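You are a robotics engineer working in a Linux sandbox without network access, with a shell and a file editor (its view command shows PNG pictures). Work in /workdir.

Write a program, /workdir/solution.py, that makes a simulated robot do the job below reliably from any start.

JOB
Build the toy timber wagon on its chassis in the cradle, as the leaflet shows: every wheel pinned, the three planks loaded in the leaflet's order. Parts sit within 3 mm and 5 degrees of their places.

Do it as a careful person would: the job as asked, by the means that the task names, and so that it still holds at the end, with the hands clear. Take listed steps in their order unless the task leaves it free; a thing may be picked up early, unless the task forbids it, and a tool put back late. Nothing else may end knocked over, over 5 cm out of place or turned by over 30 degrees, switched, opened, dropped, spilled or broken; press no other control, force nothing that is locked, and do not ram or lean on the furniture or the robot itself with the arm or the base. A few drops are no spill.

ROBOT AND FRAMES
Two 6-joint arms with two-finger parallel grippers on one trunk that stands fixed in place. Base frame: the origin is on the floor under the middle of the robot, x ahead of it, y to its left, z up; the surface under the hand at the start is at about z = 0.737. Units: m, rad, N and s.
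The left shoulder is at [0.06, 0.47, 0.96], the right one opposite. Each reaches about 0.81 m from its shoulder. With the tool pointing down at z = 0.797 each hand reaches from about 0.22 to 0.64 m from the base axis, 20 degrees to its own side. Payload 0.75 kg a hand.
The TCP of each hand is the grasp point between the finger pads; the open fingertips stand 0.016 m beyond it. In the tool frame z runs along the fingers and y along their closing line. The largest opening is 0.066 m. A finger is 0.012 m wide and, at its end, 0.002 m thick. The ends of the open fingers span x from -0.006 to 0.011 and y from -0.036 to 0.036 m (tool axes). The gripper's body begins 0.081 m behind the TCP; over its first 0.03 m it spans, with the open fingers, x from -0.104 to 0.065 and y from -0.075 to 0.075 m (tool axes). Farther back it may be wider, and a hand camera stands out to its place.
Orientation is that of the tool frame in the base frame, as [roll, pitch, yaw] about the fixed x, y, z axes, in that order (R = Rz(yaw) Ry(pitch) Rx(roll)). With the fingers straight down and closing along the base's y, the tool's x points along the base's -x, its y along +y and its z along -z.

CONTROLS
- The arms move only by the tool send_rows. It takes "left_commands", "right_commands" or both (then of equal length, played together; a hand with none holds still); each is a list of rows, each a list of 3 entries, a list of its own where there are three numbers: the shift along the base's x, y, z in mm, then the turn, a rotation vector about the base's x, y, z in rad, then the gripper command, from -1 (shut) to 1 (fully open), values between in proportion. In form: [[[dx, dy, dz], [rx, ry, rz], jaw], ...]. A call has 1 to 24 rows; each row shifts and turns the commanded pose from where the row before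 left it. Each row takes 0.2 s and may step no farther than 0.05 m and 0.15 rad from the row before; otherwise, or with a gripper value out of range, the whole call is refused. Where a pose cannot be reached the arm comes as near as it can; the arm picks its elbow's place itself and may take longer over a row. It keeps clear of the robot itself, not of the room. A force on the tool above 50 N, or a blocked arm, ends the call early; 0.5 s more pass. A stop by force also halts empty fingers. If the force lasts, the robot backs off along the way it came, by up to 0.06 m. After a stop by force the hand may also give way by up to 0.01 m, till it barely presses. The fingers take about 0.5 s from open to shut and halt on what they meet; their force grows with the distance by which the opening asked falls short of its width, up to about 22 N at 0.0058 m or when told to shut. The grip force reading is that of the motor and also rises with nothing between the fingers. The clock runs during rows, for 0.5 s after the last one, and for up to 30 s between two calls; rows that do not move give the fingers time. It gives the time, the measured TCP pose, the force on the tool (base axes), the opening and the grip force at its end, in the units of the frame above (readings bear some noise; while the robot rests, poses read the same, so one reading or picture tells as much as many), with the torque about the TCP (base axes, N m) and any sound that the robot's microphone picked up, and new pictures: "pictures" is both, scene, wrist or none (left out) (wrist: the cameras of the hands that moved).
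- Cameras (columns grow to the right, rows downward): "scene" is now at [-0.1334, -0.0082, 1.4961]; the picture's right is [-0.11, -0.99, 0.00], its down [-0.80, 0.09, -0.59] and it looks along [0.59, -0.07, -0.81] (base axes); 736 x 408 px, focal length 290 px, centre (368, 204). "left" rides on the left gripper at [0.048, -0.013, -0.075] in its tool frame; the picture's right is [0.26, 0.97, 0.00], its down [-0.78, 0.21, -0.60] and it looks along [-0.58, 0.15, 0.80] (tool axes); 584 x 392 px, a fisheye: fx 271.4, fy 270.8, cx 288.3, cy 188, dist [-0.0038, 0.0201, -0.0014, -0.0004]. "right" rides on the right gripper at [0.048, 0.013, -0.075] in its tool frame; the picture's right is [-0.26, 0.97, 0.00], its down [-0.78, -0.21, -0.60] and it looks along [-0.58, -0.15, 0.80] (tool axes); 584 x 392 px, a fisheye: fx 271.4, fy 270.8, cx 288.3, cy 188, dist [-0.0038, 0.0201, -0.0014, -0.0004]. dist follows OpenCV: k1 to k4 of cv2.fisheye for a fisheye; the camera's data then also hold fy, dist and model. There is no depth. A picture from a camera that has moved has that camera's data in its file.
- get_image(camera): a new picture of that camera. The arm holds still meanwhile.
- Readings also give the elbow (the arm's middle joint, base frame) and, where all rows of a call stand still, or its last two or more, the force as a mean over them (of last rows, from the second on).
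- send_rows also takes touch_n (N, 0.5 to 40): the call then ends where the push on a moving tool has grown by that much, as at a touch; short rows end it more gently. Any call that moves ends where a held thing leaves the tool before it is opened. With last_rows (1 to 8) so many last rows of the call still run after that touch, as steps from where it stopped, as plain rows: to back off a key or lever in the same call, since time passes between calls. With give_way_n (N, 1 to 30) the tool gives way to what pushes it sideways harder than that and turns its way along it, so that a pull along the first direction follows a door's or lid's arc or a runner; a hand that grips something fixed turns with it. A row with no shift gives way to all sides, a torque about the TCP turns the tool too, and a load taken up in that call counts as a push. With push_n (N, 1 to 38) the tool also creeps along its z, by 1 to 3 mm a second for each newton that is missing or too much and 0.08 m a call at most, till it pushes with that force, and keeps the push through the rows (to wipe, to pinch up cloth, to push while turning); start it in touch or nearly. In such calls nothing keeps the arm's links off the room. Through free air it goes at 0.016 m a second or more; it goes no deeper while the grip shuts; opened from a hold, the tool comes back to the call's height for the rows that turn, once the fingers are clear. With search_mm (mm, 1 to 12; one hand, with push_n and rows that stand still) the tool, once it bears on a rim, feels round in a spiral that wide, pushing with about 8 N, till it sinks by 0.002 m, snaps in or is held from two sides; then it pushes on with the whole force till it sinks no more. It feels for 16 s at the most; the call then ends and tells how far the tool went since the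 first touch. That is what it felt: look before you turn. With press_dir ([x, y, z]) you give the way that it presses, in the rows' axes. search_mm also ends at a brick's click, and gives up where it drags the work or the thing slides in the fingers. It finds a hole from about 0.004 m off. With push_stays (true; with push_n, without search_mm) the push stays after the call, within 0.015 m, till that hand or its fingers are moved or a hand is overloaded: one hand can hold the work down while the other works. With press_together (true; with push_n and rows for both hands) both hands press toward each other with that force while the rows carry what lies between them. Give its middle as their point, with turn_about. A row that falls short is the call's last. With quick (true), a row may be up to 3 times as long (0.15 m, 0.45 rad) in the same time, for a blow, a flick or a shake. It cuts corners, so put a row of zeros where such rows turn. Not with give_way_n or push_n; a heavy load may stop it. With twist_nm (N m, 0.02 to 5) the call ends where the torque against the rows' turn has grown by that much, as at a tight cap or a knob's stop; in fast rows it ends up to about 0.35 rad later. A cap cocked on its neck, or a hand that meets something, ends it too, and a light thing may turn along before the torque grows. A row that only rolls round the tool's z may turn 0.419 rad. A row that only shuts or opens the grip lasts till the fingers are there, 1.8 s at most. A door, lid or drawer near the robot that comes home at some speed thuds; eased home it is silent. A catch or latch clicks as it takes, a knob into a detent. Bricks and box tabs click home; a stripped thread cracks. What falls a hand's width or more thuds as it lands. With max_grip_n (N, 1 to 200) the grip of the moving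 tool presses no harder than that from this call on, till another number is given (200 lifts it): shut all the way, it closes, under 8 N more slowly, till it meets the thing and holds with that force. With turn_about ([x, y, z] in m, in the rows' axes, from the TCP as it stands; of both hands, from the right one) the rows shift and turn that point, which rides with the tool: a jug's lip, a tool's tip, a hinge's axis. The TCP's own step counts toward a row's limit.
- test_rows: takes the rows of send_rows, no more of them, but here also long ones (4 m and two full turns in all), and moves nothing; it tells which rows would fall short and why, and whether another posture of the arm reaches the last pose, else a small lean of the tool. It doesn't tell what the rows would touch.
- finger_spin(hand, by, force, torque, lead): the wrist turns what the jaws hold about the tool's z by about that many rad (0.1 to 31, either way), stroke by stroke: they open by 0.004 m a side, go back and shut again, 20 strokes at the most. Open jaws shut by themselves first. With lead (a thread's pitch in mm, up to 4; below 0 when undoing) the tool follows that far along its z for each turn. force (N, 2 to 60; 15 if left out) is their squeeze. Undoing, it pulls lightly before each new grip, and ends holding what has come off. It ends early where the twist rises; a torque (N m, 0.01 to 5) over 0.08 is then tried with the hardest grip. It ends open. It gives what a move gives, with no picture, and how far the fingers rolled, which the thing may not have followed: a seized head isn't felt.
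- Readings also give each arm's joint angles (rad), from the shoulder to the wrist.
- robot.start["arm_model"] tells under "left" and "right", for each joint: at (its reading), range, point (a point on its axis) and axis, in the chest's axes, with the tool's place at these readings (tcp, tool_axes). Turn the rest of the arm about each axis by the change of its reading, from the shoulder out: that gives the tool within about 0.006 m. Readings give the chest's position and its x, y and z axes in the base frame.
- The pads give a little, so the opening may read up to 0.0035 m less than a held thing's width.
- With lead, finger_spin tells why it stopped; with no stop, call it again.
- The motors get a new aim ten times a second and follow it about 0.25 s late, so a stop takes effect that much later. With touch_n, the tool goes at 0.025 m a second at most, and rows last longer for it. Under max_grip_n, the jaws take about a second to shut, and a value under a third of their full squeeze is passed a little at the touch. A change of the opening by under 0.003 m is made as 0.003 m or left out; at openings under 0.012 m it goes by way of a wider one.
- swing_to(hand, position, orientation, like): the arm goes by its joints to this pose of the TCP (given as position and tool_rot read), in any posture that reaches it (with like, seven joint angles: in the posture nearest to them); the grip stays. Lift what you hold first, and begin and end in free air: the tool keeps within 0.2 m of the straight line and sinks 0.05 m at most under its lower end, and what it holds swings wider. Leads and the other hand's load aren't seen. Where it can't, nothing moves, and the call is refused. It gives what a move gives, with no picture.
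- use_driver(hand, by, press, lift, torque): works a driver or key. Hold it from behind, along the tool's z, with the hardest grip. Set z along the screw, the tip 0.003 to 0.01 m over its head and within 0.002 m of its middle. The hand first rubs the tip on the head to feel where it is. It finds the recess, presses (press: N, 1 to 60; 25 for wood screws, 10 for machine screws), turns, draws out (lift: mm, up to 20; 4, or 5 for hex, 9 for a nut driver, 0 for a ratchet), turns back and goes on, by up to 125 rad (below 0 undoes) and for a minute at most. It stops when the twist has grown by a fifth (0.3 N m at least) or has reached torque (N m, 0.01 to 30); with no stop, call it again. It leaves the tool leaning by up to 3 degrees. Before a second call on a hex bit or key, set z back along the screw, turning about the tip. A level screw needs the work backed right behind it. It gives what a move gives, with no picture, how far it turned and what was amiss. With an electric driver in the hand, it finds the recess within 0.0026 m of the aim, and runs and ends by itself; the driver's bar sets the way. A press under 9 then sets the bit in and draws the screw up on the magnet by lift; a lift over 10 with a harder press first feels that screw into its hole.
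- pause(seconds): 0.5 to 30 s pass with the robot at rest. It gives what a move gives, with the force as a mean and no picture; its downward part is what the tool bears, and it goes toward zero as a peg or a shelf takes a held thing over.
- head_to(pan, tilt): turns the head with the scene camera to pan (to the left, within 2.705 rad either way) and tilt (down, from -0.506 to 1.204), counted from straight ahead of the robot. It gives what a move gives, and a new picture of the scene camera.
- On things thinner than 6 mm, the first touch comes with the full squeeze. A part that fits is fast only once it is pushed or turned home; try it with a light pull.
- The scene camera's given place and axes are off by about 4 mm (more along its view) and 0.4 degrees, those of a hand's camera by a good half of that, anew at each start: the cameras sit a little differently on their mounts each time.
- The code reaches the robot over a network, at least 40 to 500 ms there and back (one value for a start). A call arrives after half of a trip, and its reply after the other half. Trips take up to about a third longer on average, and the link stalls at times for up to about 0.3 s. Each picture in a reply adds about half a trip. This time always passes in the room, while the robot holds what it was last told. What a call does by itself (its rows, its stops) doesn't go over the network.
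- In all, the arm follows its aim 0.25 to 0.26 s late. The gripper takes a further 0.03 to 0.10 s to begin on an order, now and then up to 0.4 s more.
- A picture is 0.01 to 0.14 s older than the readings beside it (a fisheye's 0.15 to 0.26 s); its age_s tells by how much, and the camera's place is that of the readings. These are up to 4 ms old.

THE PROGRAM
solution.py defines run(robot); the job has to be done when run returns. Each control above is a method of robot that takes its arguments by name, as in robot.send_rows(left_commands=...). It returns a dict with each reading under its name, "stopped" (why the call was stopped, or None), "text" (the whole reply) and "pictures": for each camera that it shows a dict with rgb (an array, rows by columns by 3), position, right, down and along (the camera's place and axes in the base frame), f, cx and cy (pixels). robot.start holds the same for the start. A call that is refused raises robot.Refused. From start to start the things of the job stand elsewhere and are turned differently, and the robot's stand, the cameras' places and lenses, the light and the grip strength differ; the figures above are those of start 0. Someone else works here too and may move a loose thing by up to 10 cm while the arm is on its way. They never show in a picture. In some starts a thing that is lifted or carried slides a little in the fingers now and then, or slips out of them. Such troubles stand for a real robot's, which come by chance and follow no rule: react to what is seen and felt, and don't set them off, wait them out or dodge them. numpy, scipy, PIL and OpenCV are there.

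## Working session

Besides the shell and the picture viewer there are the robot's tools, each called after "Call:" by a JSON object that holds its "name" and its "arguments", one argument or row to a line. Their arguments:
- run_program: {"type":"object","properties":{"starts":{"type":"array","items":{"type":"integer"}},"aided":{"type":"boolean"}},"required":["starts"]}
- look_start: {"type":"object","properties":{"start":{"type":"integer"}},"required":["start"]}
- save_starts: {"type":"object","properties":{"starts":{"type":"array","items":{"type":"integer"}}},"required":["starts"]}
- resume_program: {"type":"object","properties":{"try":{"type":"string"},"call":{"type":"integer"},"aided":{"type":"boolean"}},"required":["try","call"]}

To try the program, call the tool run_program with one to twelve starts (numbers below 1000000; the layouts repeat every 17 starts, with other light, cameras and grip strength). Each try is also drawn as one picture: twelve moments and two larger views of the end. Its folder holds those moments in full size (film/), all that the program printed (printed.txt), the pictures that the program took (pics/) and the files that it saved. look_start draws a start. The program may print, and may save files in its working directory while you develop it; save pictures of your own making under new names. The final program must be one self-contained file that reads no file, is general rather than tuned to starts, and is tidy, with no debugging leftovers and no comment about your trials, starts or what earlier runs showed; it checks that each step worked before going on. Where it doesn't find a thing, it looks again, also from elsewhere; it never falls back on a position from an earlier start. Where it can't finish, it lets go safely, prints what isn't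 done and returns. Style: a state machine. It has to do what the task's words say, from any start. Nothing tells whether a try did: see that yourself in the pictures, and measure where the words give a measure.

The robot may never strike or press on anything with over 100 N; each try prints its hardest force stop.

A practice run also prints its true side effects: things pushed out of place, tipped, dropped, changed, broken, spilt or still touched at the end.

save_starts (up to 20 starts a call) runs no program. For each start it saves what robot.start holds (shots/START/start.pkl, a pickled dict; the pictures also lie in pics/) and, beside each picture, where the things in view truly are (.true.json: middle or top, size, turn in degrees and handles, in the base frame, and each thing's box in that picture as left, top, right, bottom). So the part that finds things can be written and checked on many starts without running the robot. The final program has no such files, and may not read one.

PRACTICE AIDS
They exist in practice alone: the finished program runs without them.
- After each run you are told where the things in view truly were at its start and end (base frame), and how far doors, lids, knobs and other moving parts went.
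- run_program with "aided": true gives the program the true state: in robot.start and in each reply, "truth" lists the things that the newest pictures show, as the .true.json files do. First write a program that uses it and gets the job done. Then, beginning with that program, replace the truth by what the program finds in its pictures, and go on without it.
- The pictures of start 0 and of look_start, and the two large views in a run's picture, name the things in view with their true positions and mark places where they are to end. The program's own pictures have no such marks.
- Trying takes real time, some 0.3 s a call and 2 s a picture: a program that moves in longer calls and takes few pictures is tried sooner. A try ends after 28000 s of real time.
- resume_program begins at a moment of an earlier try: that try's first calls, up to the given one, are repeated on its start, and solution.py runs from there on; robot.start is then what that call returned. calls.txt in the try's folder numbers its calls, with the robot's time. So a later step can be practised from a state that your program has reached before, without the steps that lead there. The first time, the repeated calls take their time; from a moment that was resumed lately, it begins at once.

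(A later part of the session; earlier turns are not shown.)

View /workdir/v/a.png

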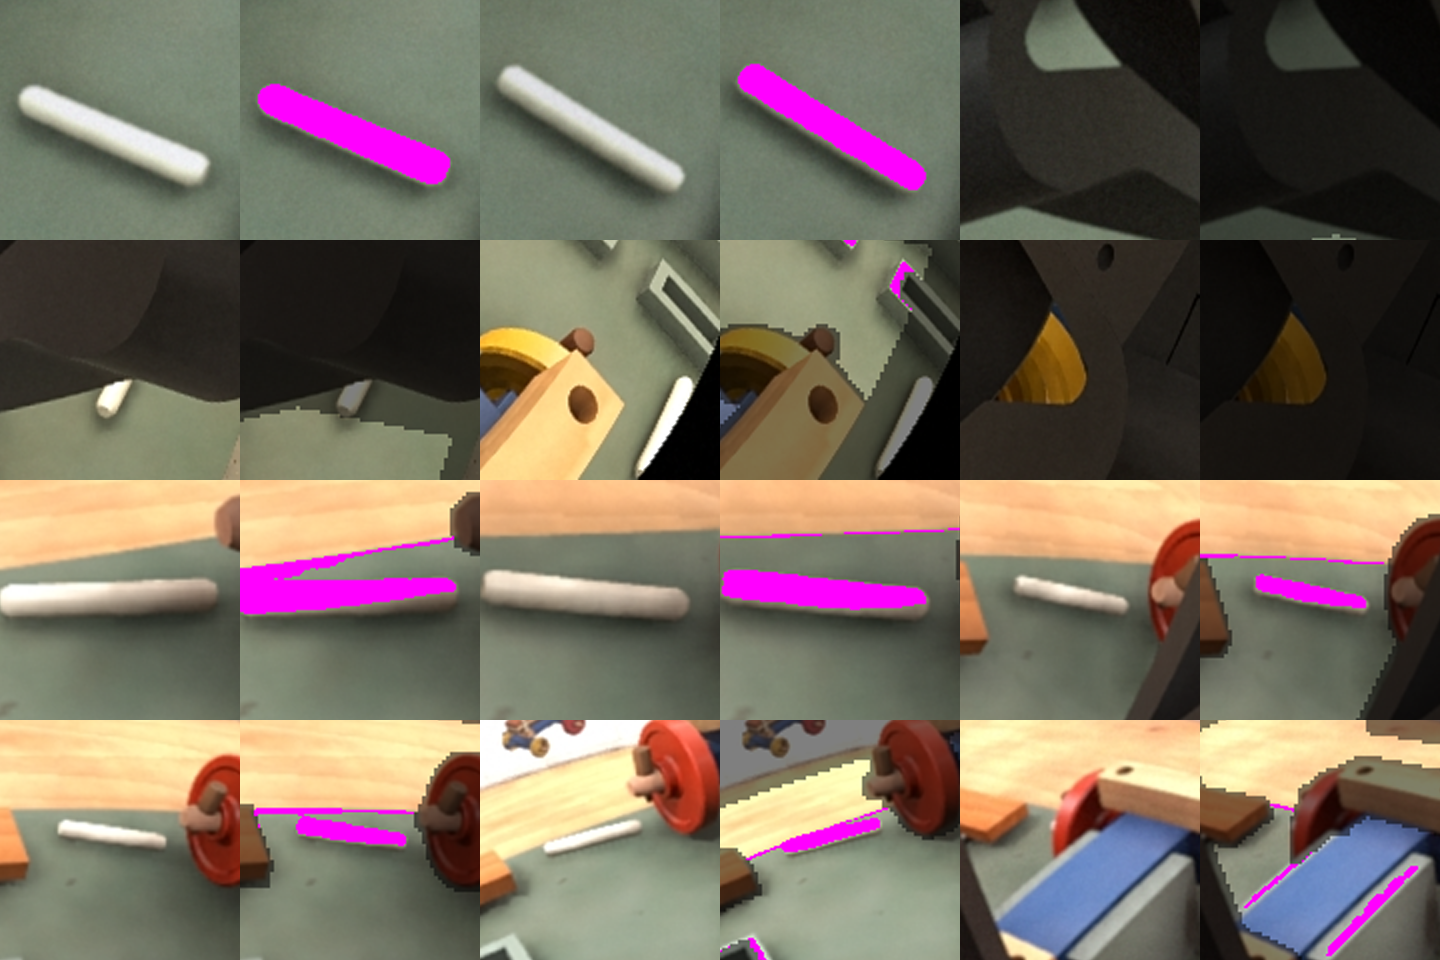

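```bash
cd /workdir && ls && ls runs | tail -20 && wc -l src/*.py && cat mk.sh && cat exp/hooks.py
```

```text
data
dev.py
ed.py
exp
fd.py
lay.py
lg.py
mk.sh
mont.py
old
pics
runs
shots
show.sh
solution.py
src
start0
sv.py
t11.py
t12.py
t13.py
t14.py
t15.py
t16.py
t17.py
t18.py
t19.py
t20.py
t21.py
t22.py
t23.py
t24.py
tr.py
v
006_start12
006_start14
007_start12
008_start12
009_start0
009_start13
009_start5
009_start9
010_start4
010_start6
011_start12
011_start14
011_start4
011_start6
012_start14
012_start4
012_start6
013_start14
013_start15
013_start6
   17 src/00_head.py
  182 src/10_geom.py
   82 src/20_model.py
  155 src/25_kit.py
  220 src/30_vision.py
   80 src/40_kin.py
   88 src/45_site.py
  207 src/50_arm.py
  121 src/60_survey.py
  123 src/65_find.py
  102 src/67_look.py
  108 src/70_plan.py
  151 src/75_handle.py
   75 src/80_board.py
  239 src/90_main.py
 1950 total
#!/bin/bash
# mk.sh [extra python lines...] : dev build
cd /workdir; cat src/*.py exp/hooks.py > solution.py; for l in "$@"; do echo "$l" >> solution.py; done; python3 -c "compile(open('solution.py').read(),'s','exec')"


# ======== dev hooks
import pickle, os, time, traceback, io, types
np.set_printoptions(precision=1,suppress=True,linewidth=200)
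LOG=[]; G=globals(); OUT=open('dev.txt','w') if __name__!='dev' else None
def say(*a):
    if OUT: print(REC.n if REC else '',*a,file=OUT,flush=True)
    else: print(*a)
REC=None
class Rec:
    def __init__(s,r): s.r=r; s.start=r.start; s.Refused=r.Refused; s.n=0; s.clock=0; s.truth=r.start.get('truth'); s.pics={}; s.all=list(s.truth or [])
    def __getattr__(s,name):
        def f(**kw):
            rep=getattr(s.r,name)(**kw); s.n+=1; s.clock=rep.get('clock',s.clock)
            if rep.get('pictures'):
                s.truth=rep.get('truth'); s.all+=s.truth or []
            extra=[l for l in rep.get('text','').split('\n') if not l.startswith(('left','right','chest','head','clock','stops so far')) and l.strip()]
            if extra and name!='get_image': say('   !!',extra,{k:v for k,v in rep.items() if not k.startswith(('left','right','chest','head','clock','text','pict','truth'))})
            return rep
        return f
class Pk(pickle.Pickler):
    def persistent_id(s,o):
        if isinstance(o,Rec): return 'REC'
        if isinstance(o,type) and G.get(o.__name__) is o and o.__module__==Site.__module__: return o.__name__
class Up(pickle.Unpickler):
    def persistent_load(s,i): return G[i]
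def dumps(o): b=io.BytesIO(); Pk(b).dump(o); return b.getvalue()
def loads(b): return Up(io.BytesIO(b)).load()
def wrap(owner,name,after=None,before=None):
    get,put=(owner.__getitem__,owner.__setitem__) if isinstance(owner,dict) else (lambda n:getattr(owner,n),lambda n,v:setattr(owner,n,v))
    f=get(name)
    @functools.wraps(f)
    def g(*a,**k):
        b=before(*a,**k) if before else None
        r=f(*a,**k)
        if after: after(r,b,*a,**k)
        return r
    put(name,g)
def tw(T): return np.r_[T[:3,3],rotvec(T)/DEG]
def true_of(site,part,place):
    c=apply(place,(0,0,-10*site.scale*(part.name=='linchpin')))
    T=[(apply(inv(site.frame),np.array(t['centre'])*1000),t) for t in REC.truth or [] if 'centre' in t and all(w in t['name'] for w in part.name.split())]
    if not T: return ''
    p,t=min(T,key=lambda x:norm(x[0]-c)); return 'true-seen %s tilt %s'%(p-c,t['tilt'])
FITS=[]
def hook():
    wrap(Fit,'refine',lambda r,b,s,*a:FITS.append('%.2f/%d'%(s.found,s.count)))
    def pic(v,b,arm):
        FITS.clear(); v.n=REC.n
        LOG.append(dict(n=REC.n,side=arm.side,view=types.SimpleNamespace(pose=v.pose),gap=arm.gap,mount=arm.mount,q=arm.q,frame=arm.site.frame,first=arm.site.first_frame,scale=arm.site.scale,truth=REC.truth,live=v,arm=arm)); snap(True)
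    def snap(new=False):
        if new and len(LOG)>1 and 'live' in LOG[-2]: LOG[-2]['pose']=LOG[-2].pop('live').pose; LOG[-2].pop('arm')
        l=LOG[-1]; arm=l['arm']; site=arm.site
        l.update(pose=l['live'].pose,tool=arm.tool,parts=[p.pose for p in site.parts],chassis=site.chassis.pose,held=site.parts.index(arm.held) if arm.held else None,in_hand=arm.in_hand)
    wrap(Arm,'picture',pic)
    wrap(G,'sight',lambda r,b,arm,part,*a:(snap(),say('   sight',*FITS,'fix',arm.fix[:3],'d',tw(part.pose@inv(b))[3:],(part.pose-b)[:3,3],'rel',(inv(arm.tool)@part.pose@B.hold.grip.pose)[:3,3] if B.hold else '','F',arm.force,true_of(arm.site,part,part.pose))),lambda arm,part,*a:part.pose)
    wrap(G,'watch',lambda r,b,arm,*a:(snap(),say('   watch',*FITS,'fix',arm.fix[:3],'inhand',tw(pose(6*Z-FINGERTIP)@arm.in_hand@B.hold.grip.pose@pose(FINGERTIP-6*Z)),'gap %.1f'%arm.gap,'F',arm.force)))
    def off(r,b,f):
        snap(); T=inv(f.site.home(f.seat))@f.arm.tool@f.arm.in_hand@inv(f.turned); n=pose(-f.seat.kind.half[2]*Z); say('      off',tw(inv(n)@T@n),'depth %.1f'%f.seat.depth,FITS[-1])
    wrap(Fitting,'measure',off)
    def cs(r,b,site,view,seat,part):
        snap(); say('   seat',seat.name,FITS[-1],r,tw(inv(site.home(seat))@seat.kind.aligned(part.pose,site.home(seat))),bool(part.seat),true_of(site,part,part.pose))
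    wrap(G,'check_seat',cs)
    wrap(Finder,'identify',lambda r,b,f,spot:r[0]>.4 and say('   ident',f.kind.name,len(f.stains),'%.2f'%r[0],r[1][:3,3],'tilt %d'%angle(r[1][:3,2],Z),true_of(f.site,Part(f.kind),r[1])))
    wrap(G,'look_at',lambda r,b,arms,t,*a:(snap(),say('   look_at',t,*FITS)))
    wrap(G,'confirm',lambda r,b,site,views,part,*a:len(views)>1 and say('   stand',part.name,FITS[-1],(part.pose-b)[:3,3],tw(part.pose@inv(b))[3:]),lambda s,v,part,*a:part.pose)
    wrap(G,'pull',lambda r,b,site,arms,m:say('   pull',tw(m),'got',tw(inv(b)@site.frame),'gaps',[a.gap for a in arms],[a.force for a in arms]),lambda s,*a:s.frame)
    wrap(G,'take_handle',lambda r,b,h:say('   handle',h.grip.pose[:3,3],h.grip.pose[:3,2],'%.2f'%h.cost,h.arm.gap,*FITS))
    wrap(G,'track_wagon',lambda r,b,s,v:abs(s.chassis.pose[0,3]-b)>.7 and say('   wagon x %.1f'%s.chassis.pose[0,3],*FITS[-2:]),lambda s,v:s.chassis.pose[0,3])
    wrap(Setback,'__init__',lambda r,b,s,*a:say('## SETBACK',*a))
    wrap(Arm,'follow',lambda r,b,a,path,*x,**k:say('         mv',len(path),'miss',(a.tool-a.tool_at(path[-1]))[:3,3],'trim',a.trim,'F',a.force))
def dump():
    L=[{k:v for k,v in l.items() if k not in('live','arm','view')} for l in LOG]; pickle.dump(L,open('log.pkl','wb'))
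def run(robot):
    global REC,B
    REC=Rec(robot); hook()
    if robot.start.get('clock',0)>1:
        B,REC.n,name=loads(open(RESUME,'rb').read()); B.state=getattr(B,name); REC.n0=REC.n
        if 'patch' in G: patch(B)
    else: B=Builder(REC)
    def state(name):
        def before(b,*a):
            say('==',name,'clock %d cpu %d'%(REC.clock,time.process_time()),'board',tw(inv(b.site.first_frame)@b.site.frame)[[0,1,5]])
            if name in ('pick',):
                h=b.hold; say('  ',b.planner.part.name,b.planner.part.pose[:3,3],'->',b.seat and b.seat.name,h.arm.side,'cost %.2f'%h.cost,'grip',b.planner.part.kind.grips.index(h.grip),'open %.0f'%h.opening,'toolz',(h.place@h.grip.pose)[:3,2]*10)
            if name in CKS:
                c=copy.copy(b); c.planner=c.fitting=c.state=None
                for k in ('views',): setattr(c,k,[])
                open('ck%04d.pkl'%REC.n,'wb').write(dumps((c,REC.n,name))); dump()
            if 'STOP' in G and STOP(b,name): raise SystemExit
        return before
    for name in STATES:
        if hasattr(Builder,name): wrap(Builder,name,before=state(name))
    B.state=getattr(B,B.state.__name__)
    try: B.run()
    except SystemExit: pass
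    except Exception: say(traceback.format_exc()); print(traceback.format_exc()[-700:])
    finally:
        dump(); print('seated',sum(bool(s.part) for s in B.site.seats),'calls',REC.n,'clock',round(REC.clock),'cpu',round(time.process_time()))
STATES='find_jig take_stock choose pick put_aside lay_down carry insert press release draw_near close search recover look_around inspect'.split()
CKS=('choose',)
```

```bash
cd /workdir && cat src/00_head.py src/10_geom.py src/20_model.py src/25_kit.py
```

```text
"""Builds the toy timber wagon on its chassis.

Lengths are in mm. The work frame is that of the jig board: its origin lies on the board between the
stands of the large wheels, x points to the leaflet, y to the left and z up.
"""
import copy
import functools
import itertools

import cv2
import numpy as np
from scipy.optimize import least_squares
from scipy.spatial.transform import Rotation

RNG = np.random.default_rng(0)
DEG = np.pi / 180
X, Y, Z = np.eye(3)


# ---------------------------------------------------------------- geometry

def pose(p=(0, 0, 0), R=None):
    T = np.eye(4)
    T[:3, 3] = p
    if R is not None:
        T[:3, :3] = R
    return T


def rot(v):
    return cv2.Rodrigues(np.asarray(v, float))[0]


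def rotvec(R):
    return Rotation.from_matrix(R[:3, :3]).as_rotvec()


def turn(axis, degrees):
    return pose(R=rot(axis * degrees * DEG))


def inv(T):
    return pose(-T[:3, 3] @ T[:3, :3], T[:3, :3].T)


def apply(T, P):
    if T.ndim > 2:
        return P @ np.swapaxes(T[:, :3, :3], 1, 2) + T[:, None, :3, 3]
    return np.asarray(P) @ T[:3, :3].T + T[:3, 3]


def norm(v):
    return np.sqrt(np.einsum("...i,...i", v, v))


def unit(v):
    return v / (norm(v)[..., None] + 1e-12)


def angle(a, b):
    return np.arccos(np.clip(unit(a) @ unit(b), -1, 1)) / DEG


def from_twist(d):
    return pose(d[:3], rot(d[3:]))


def to_twist(T):
    return np.r_[T[:3, 3], rotvec(T)]


def swing(a, b):
    """The least rotation that takes direction a to direction b."""
    axis = np.cross(a, b)
    if norm(axis) < 1e-9:
        axis = np.cross(a, (0.6, 0.8, 0.1))
    return rot(unit(axis) * angle(a, b) * DEG)


def about(point, R):
    return pose(point - R @ point, R)


def blend(A, B, share):
    R = rot(rotvec(B[:3, :3] @ A[:3, :3].T) * share) @ A[:3, :3]
    return pose(A[:3, 3] + (B[:3, 3] - A[:3, 3]) * share, R)


def ramp(x, easy, hard):
    """A cost that is 0 on the easy side of one value, grows to 1 at the hard one and is endless beyond."""
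    share = np.maximum((x - easy) / (hard - easy), 0)
    return np.where(share > 1, np.inf, share ** 2)


def first(pair):
    return pair[0]


def along(a, b, step):
    """Evenly spread points on a segment, with its direction at each."""
    n = int(np.clip(norm(b - a) / step + 0.5, 1, 60))
    return a + np.outer((np.arange(n) + 0.5) / n, b - a), np.tile(unit(b - a), (n, 1))


class Block:
    """A convex solid with six faces. Its corners are numbered by the bits of their x, y and z side."""
    FACES = np.array([(0, 1, 3, 2), (4, 6, 7, 5), (0, 4, 5, 1), (2, 3, 7, 6), (0, 2, 6, 4), (1, 5, 7, 3)])
    EDGES = [(i, i | bit) for i in range(8) for bit in (1, 2, 4) if not i & bit]

    def __init__(self, paint, corners):
        self.paint, self.corners = paint, np.asarray(corners, float)
        self.centre = self.corners.mean(0)
        self.radius = norm(self.corners - self.centre).max()
        quads = self.corners[self.FACES]
        normals = unit(np.cross(quads[:, 2] - quads[:, 0], quads[:, 3] - quads[:, 1]))
        self.normals = normals * np.sign((normals * (quads.mean(1) - self.centre)).sum(1))[:, None]
        self.offsets = (self.normals * quads.mean(1)).sum(1)

    def hit(self, eye, rays):
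        slope = rays @ self.normals.T
        t = (self.offsets - self.normals @ eye) / np.where(slope == 0, 1e-12, slope)
        enter = np.where(slope < 0, t, -np.inf)
        near, far = enter.max(1), np.where(slope >= 0, t, np.inf).min(1)
        return np.where((near < far) & (near > 0), near, np.inf), self.normals[enter.argmax(1)]

    def outline(self, eye, step):
        return [along(self.corners[i], self.corners[j], step) for i, j in self.EDGES]

    def skin(self, steps):
        """Points all over the faces."""
        sides = [norm(self.corners[bit] - self.corners[0]) for bit in (4, 2, 1)]
        u = np.array(list(itertools.product(*[np.linspace(0, 1, int(a / b) + 2) for a, b in zip(sides, steps)])))
        u = u[((u == 0) | (u == 1)).any(1)]
        bits = np.array(list(itertools.product((0, 1), repeat=3)))
        return np.where(bits, u[:, None], 1 - u[:, None]).prod(-1) @ self.corners


class Cone:
    """A cone frustum from point a with radius ra to point b with radius rb."""

    def __init__(self, paint, a, b, ra, rb):
        self.paint, self.a, self.b, self.ra, self.rb = paint, np.asarray(a, float), np.asarray(b, float), ra, rb
        self.length, self.axis = norm(self.b - self.a), unit(self.b - self.a)
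        self.taper = (rb - ra) / self.length
        self.centre, self.radius = (self.a + self.b) / 2, np.hypot(self.length / 2, max(ra, rb))

    def hit(self, eye, rays):
        h, dh = (eye - self.a) @ self.axis, rays @ self.axis + 1e-12
        side, dside = eye - self.a - h * self.axis, rays - np.outer(dh, self.axis)
        r, dr = self.ra + self.taper * h, self.taper * dh
        qa, qb = (dside ** 2).sum(1) - dr ** 2 + 1e-12, dside @ side - r * dr
        root = qb ** 2 - qa * (side @ side - r ** 2)
        t = (-qb - np.sqrt(np.maximum(root, 0))) / qa
        normal = unit(unit(side + t[:, None] * dside) - self.taper * self.axis)
        t = np.where((root > 0) & (t > 0) & (abs(h + t * dh - self.length / 2) <= self.length / 2), t, np.inf)
        if not 0 < h < self.length:
            level, rim, way = (0, self.ra, -1) if h <= 0 else (self.length, self.rb, 1)
            cap = (level - h) / dh
            on = (cap > 0) & (norm(side + cap[:, None] * dside) < rim)
            t[on], normal[on] = cap[on], way * self.axis
        return t, normal

    def outline(self, eye, step):
        h = (eye - self.a) @ self.axis
        side = eye - self.a - h * self.axis + 1e-6 * np.cross(self.axis, (0.6, 0.8, 0.1))
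        u = unit(side)
        v = np.cross(self.axis, u)
        lines = []
        for middle, r in ((self.a, self.ra), (self.b, self.rb))[int(self.length < 0.3):]:
            n = int(np.clip(2 * np.pi * r / step, 8, 90))
            c, s = np.cos(np.arange(n) * 2 * np.pi / n)[:, None], np.sin(np.arange(n) * 2 * np.pi / n)[:, None]
            lines.append((middle + r * (c * u + s * v), c * v - s * u))
        c = (self.ra + self.taper * h) / norm(side)
        if abs(c) < 1 and self.length > 0.5 * step:
            for s in (np.sqrt(1 - c * c), -np.sqrt(1 - c * c)):
                lines.append(along(self.a + self.ra * (c * u + s * v), self.b + self.rb * (c * u + s * v), step))
        return lines


def box(paint, xs, ys, zs, scale=1.0):
    return [Block(paint, np.array(list(itertools.product(xs, ys, zs))) * scale)]


def lathe(paint, origin, axis, profile, scale=1.0):
    """Turned solids from a profile of (place along the axis, radius) pairs."""
    return [Cone(paint, (origin + axis * h0) * scale, (origin + axis * h1) * scale, r0 * scale, r1 * scale)
            for (h0, r0), (h1, r1) in zip(profile, profile[1:]) if h1 > h0]


def hole(origin, axis, radius, scale):
    return lathe("hole", origin, axis, [(-0.1, radius), (0.05, radius)], scale)


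class Body:
    def __init__(self, name, solids, place=None):
        self.name, self.solids, self.pose = name, solids, place

    def moved(self, place):
        return Body(self.name, self.solids, place)


# ---------------------------------------------------------------- models of the kit and the hand
# The kit's sizes are those of its drawing; one scale, measured at the start, applies to all of them.

LENS_CIRCLE = 290
COLOURS = {"room": (120, 110, 100), "robot": (40, 38, 38), "finger": (42, 40, 38), "board": (126, 138, 119),
           "fixture": (140, 151, 135), "bench": (211, 185, 128), "paper": (218, 212, 195), "blue": (85, 110, 165),
           "wood": (220, 187, 140), "hole": (55, 37, 24), "yellow": (200, 158, 36), "red": (168, 48, 40),
           "pin": (107, 78, 60), "stake": (205, 196, 172), "dark": (143, 104, 80), "pale": (238, 225, 180),
           "reddish": (212, 142, 94)}
PAINT = {name: number for number, name in enumerate(COLOURS)}
TINTS = np.log(np.array(list(COLOURS.values())) + 14.0) @ np.array([(0.3, 1, 0), (0.5, -1, -1), (0.2, 0, 1)])
TINT_WEIGHT = np.array([0.45, 1, 1])

AXLES = ((-38, 32), (98, 40))
AXLE_END, SHOULDER, PIN_HOLE, DECK, STAKE_HOLE = 89, 42, 78, 66, 28.5
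RACK_X, PIN_RACK, STAKE_RACK, RACK_TOP = (-115, -70, -25, 20), -275, -340, 24
BOARD_X, BOARD_Y, BENCH = (-185, 155), (-430, 430), -12
ORIGIN = np.zeros(3)
FINGERTIP = np.array([3.8, 0, 16])
WIDEST = 66


def chassis_solids(s):
    solids = box("blue", (-72, 132), (-22, 22), (52, DECK), s) + box("blue", (-102, -72), (-8, 8), (54, 64), s)
    solids += hole((-93, 0, 64), Z, 3, s)
    for x, z in AXLES:
        solids += box("blue", (x - 11, x + 11), (-SHOULDER, SHOULDER), (z - 11, 52), s)
        for side in (1, -1):
            solids += lathe("wood", (x, 0, z), side * Y, [(SHOULDER, 7), (AXLE_END - 4, 7), (AXLE_END, 4.8)], s)
            solids += hole((x, side * PIN_HOLE, z + 7), Z, 2.5, s)
            solids += lathe("wood", (x, side * 12, DECK), Z, [(0, 4), (8, 4), (12, 2.8)], s)
    return solids


def jig_solids(s):
    solids = box("board", BOARD_X, BOARD_Y, (BENCH, 0), s) + box("fixture", (-18, 78), (-22, 22), (0, 52), s)
    for side in (1, -1):
        solids += box("fixture", (-10, 70), (side * 22.5, side * 34), (0, 62), s)
        for x, half in ((-100, 33), (0, 36.6)):
            solids += box("fixture", (x - half, x + half), (side * 190, side * 220), (0, 12), s)
            solids += box("hole", (x - half + 8, x + half - 8), (side * 197.4, side * 212.6), (11.9, 12.05), s)
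    for y in (PIN_RACK, STAKE_RACK):
        solids += box("fixture", (-133, 38), (y - 13, y + 13), (0, RACK_TOP), s)
    for x in RACK_X:
        solids += hole((x, PIN_RACK, RACK_TOP), Z, 2.7, s) + hole((x, STAKE_RACK, RACK_TOP), Z, 5.3, s)
    return solids


def room_solids():
    """The bench and the slope on which the leaflet stands, around the board's first place."""
    slope = [(x + 0.55 * (z - BENCH), y, z) for x in (195, 260) for y in (-300, 300) for z in (BENCH, 270)]
    return box("bench", (-203, 550), (-590, 590), (-60, BENCH)) + [Block("paper", slope)]


def stand_solids():
    """The robot's own plate and the feet of its arms, in the base frame."""
    solids = box("robot", (-300, 170), (-620, 620), (780, 833))
    return solids + sum((lathe("robot", (60, side * 470, 833), Z, [(0, 85), (160, 70)]) for side in (1, -1)), [])


def finger_solids(gap, paint="robot", grow=0.0):
    sections = ((-45, (-22.4, 21.2), (5.7, 27.4)), (FINGERTIP[2] + grow, (-1.2, 8.8), (0, 1.5)))
    return [Block(paint, [(xs[i] + grow * (2 * i - 1), side * (gap / 2 + ys[j] + grow * (2 * j - 1)), z)
                          for i in (0, 1) for j in (0, 1) for z, xs, ys in sections]) for side in (1, -1)]


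def palm_solids(gap):
    """The roots of the fingers and the rail that they run on."""
    solids = box("robot", (-27, 27), (-75, 75), (-103, -78))
    for side in (1, -1):
        solids += box("robot", (-25, 29), (side * (gap / 2 + 4.5), side * (gap / 2 + 30)), (-78, -44))
    return solids


def housing_solids(side):
    """The two cameras on a hand, and its motors up to the wrist."""
    return (box("robot", (42, 65), (side * 3, side * 27), (-95, -69))
            + box("robot", (27, 50), (side * 3, side * 18), (-103, -85))
            + box("robot", (-104, -55), (-22, 22), (-133, -95)) + box("robot", (-55, -20), (-15, 15), (-125, -100))
            + box("robot", (-25, 32), (-20, 20), (-215, -103)))


# ---------------------------------------------------------------- the parts and their seats
# A part's origin is the middle of its thickest piece, and it goes into its seat along its own -z.

class Grip:
    """A way to hold a part. The cost says how ill it suits fitting the part; an endless one is for carrying."""

    def __init__(self, tip, approach, closing, width, cost):
        R = np.array([np.cross(closing, approach), closing, approach]).T
        self.pose, self.width, self.cost = pose(np.array(tip, float) - R @ FINGERTIP, R), width, cost


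def slanted(degrees):
    return np.array([np.sin(degrees * DEG), 0, -np.cos(degrees * DEG)])


def rod_grip(height, radius, degrees, way, cost):
    """Fingers across a rod at an angle to it, their far corner level with its far side."""
    c = np.cos(degrees * DEG)
    tip = (max(radius - 0.3 - 5 * abs(c), 0), 0, height - 6 * c)
    return Grip(tip, slanted(degrees), way * Y, 2 * radius, cost)


def all_round(step):
    return [turn(Z, a) for a in range(0, 360, step)]


def either_end(turns):
    return turns + [turn(X, 180) @ T for T in turns]


def resting(height, axis=X, degrees=0):
    return pose((0, 0, height)) @ turn(axis, degrees)


class Kind:
    """A sort of part: its shape, the turns that leave it the same, its grips and the ways it can lie.

    It may be put down in the first few of those ways, or into one of its berths in the jig.
    """

    def __init__(self, name, solids, half, turns, grips, rests, few=1):
        self.stands, self.berths = rests[:few], []
        self.name, self.solids, self.half, self.grips, self.rests = name, solids, np.array(half), grips, rests
        self.turns, self.paint, self.round = np.array(turns), solids[0].paint, len(turns) > 4
        self.hull = np.vstack([points for solid in solids for points, _ in solid.outline(1e3 * X, 8)])

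    def aligned(self, place, like):
        """Of the poses that look the same as one, the nearest to another."""
        places = place @ self.turns
        return places[(places[:, :3, :3] * like[:3, :3]).sum((1, 2)).argmax()]

    def apart(self, place, other):
        return norm(apply(self.aligned(place, other), self.hull) - apply(other, self.hull)).max()


def wheel_kind(name, paint, r, s):
    profile = [(-14, 12), (-7, 12), (-7, r - 1.5), (-5.5, r), (5.5, r), (7, r - 1.5), (7, 12), (14, 12)]
    grips = [Grip((0.62 * r * s, 0, 0), -X, Z, 14 * s, 0)]
    grips += [Grip((0, 0, 8 * s + 5 * np.sin(a * DEG)), slanted(a), way * Y, 24 * s, 2.5)
              for a in (20, 40, 55) for way in (1, -1)]
    return Kind(name, lathe(paint, ORIGIN, Z, profile, s), np.array([r, r, 14]) * s, either_end(all_round(8)),
                grips, [resting(14 * s), resting(r * s, X, 90), resting(17 * s, X, 19)])


def pin_kind(s):
    profile = [(-28.2, 1.1), (-25.5, 2.45), (-8.3, 2.45), (-8.3, 5.45), (7.3, 5.45), (8.3, 4.45)]
    grips = [rod_grip(1.5, 5.45 * s, a, -1, ((a - 55) / 25) ** 2) for a in (15, 30, 45, 50, 55, 60)]
    grips += [rod_grip(1.5, 5.45 * s, a, 1, 0.3 + (a / 60) ** 2) for a in (0, 15, 30, 45, 55, 62, 70)]
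    grips += [rod_grip(0, 5.45 * s, a, way, np.inf) for a in (75, 90, 105, 120, 135, 150, 180) for way in (1, -1)]
    grips += [Grip((4.5 * s, 0, -10 * s), X, way * Z, 36.5 * s, np.inf) for way in (1, -1)]
    return Kind("linchpin", lathe("pin", ORIGIN, Z, profile, s), np.array([5.45, 5.45, 28.2]) * s, all_round(10),
                grips, [resting(5.45 * s, Y, 90), resting(8.3 * s, Y, 180), resting(28.2 * s)])


def stake_kind(s):
    profile = [(-32, 3.5), (-30.5, 5), (30.5, 5), (32, 3.5)]
    grips = [rod_grip((20 - a / 5) * s, 5 * s, a, 1, ((a - 20) / 60) ** 2) for a in (0, 15, 30, 45, 55, 65, 75)]
    grips += [rod_grip(8 * s, 5 * s, a, -1, 0.2) for a in (45, 55, 65, 75)]
    grips += [rod_grip(0, 5 * s, 90, 1, np.inf)]
    return Kind("stake", lathe("stake", ORIGIN, Z, profile, s), np.array([5, 5, 32]) * s,
                either_end(all_round(12)), grips, [resting(5 * s, Y, 90), resting(32 * s)])


def bolster_kind(s):
    solids = box("wood", (-40, 40), (-11, 11), (-10, 10), s)
    for side in (1, -1):
        solids += hole((side * STAKE_HOLE, 0, 10), Z, 5.1, s) + hole((side * 12, 0, -10), -Z, 4.2, s)
    grips = [Grip((x + a / 10, 0, a / 20 - 5), slanted(a), way * Y, 22 * s, (a / 80) ** 2 + (x / 40) ** 2)
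             for a in (0, 15, 30, 40, 50, 60, 68) for x in (0, -12, -24) for way in (1, -1)]
    for roll, width in ((0, 22), (90, 20), (180, 22), (270, 20)):
        R = turn(X, roll)[:3, :3]
        grips += [Grip(R @ (-16, 0, -3), R @ slanted(a), R @ Y * way, width * s, np.inf)
                  for a in (15, 30, 45, 60) for way in (1, -1)]
    rests = [resting(10 * s), resting(40 * s, Y, 90), resting(11 * s, X, 90), resting(10 * s, X, 180)]
    return Kind("bolster", solids, np.array([40, 11, 10]) * s, all_round(180), grips, rests, 2)


def plank_kind(paint, s):
    grips = [Grip((x + a / 10, 0, a / 14 - 4.5), slanted(a), way * Y, 44 * s, (a / 70) ** 2 + (x / 40) ** 2)
             for a in (0, 15, 30, 40, 50, 60) for x in (0, -15, -30) for way in (1, -1)]
    return Kind(paint + " plank", box(paint, (-95, 95), (-22, 22), (-6, 6), s), np.array([95, 22, 6]) * s,
                either_end(all_round(180)), grips, [resting(6 * s)])


class Part(Body):
    """One part of the kit. Its pose is None while it is lost or in a hand."""

    def __init__(self, kind, place=None):
        super().__init__(kind.name, kind.solids, place)
        self.kind, self.seat = kind, None
        self.last_seen, self.searches, self.failed_grips = ORIGIN, 0, []

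    def unseat(self):
        if self.seat:
            self.seat.part = self.seat = None

    def lose(self, place):
        self.unseat()
        self.pose, self.last_seen, self.searches = None, place[:3, 3], 0


class Seat:
    """Where a part belongs on the chassis, how far it slides to there, and how much of that is a chamfer."""

    def __init__(self, name, kind, place, depth, chamfer):
        self.name, self.kind, self.place, self.depth, self.chamfer, self.part = name, kind, place, depth, chamfer, None


def kit(s):
    """The seats in the leaflet's order, and the parts. Those with a stand in the jig are first looked for there."""
    def at(x, y, z, axis=X, degrees=0):
        return pose(np.array([x, y, z]) * s) @ turn(axis, degrees)

    pin, bolster, stake = pin_kind(s), bolster_kind(s), stake_kind(s)
    wheels = wheel_kind("small wheel", "yellow", 30, s), wheel_kind("large wheel", "red", 37.8, s)
    planks = [plank_kind(paint, s) for paint in ("dark", "pale", "reddish")]
    ends, sides = list(zip(("front", "rear"), AXLES)), (("right", -1), ("left", 1))
    seats = [Seat(f"{end} {side} wheel", kind, at(x, k * (SHOULDER + 14.5), z, X, -90 * k), 46.5 * s, 4.5)
             for (end, (x, z)), kind in zip(ends, wheels) for side, k in sides]
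    seats += [Seat(f"{end} {side} linchpin", pin, at(x, k * PIN_HOLE, z + 15.3), 20 * s, 2.5)
              for side, k in sides for end, (x, z) in ends[::-1]]
    seats += [Seat(f"{end} bolster", bolster, at(x, 0, DECK + 10, Z, 90), 12 * s, 3.5) for end, (x, _) in ends[::-1]]
    seats += [Seat(f"{end} {side} stake", stake, at(x, k * STAKE_HOLE, DECK + 37), 15 * s, 2)
              for end, (x, _) in ends[::-1] for side, k in sides[::-1]]
    seats += [Seat(kind.name, kind, at(30, 0, DECK + 26 + 12 * i), (49 - 12 * i) * s, 2)
              for i, kind in enumerate(planks)]
    for kind, x in zip(wheels, (-100, 0)):
        kind.berths = [at(x, k * 205, kind.half[0] / s, X, 90) for k in (1, -1)]
    for kind in planks:
        kind.berths = [at(-50, 290, 14), at(-50, 368.5, 14), at(107, 270, 14, Z, 90)]
    parts = [Part(kind, kind.berths[i]) for i, kind in enumerate(planks)]
    parts += [Part(kind, berth) for kind in wheels for berth in kind.berths] + [Part(bolster) for _ in range(2)]
    return seats, parts + [Part(stake, at(x, STAKE_RACK, 41)) for x in RACK_X] + [Part(pin) for _ in range(4)]
```

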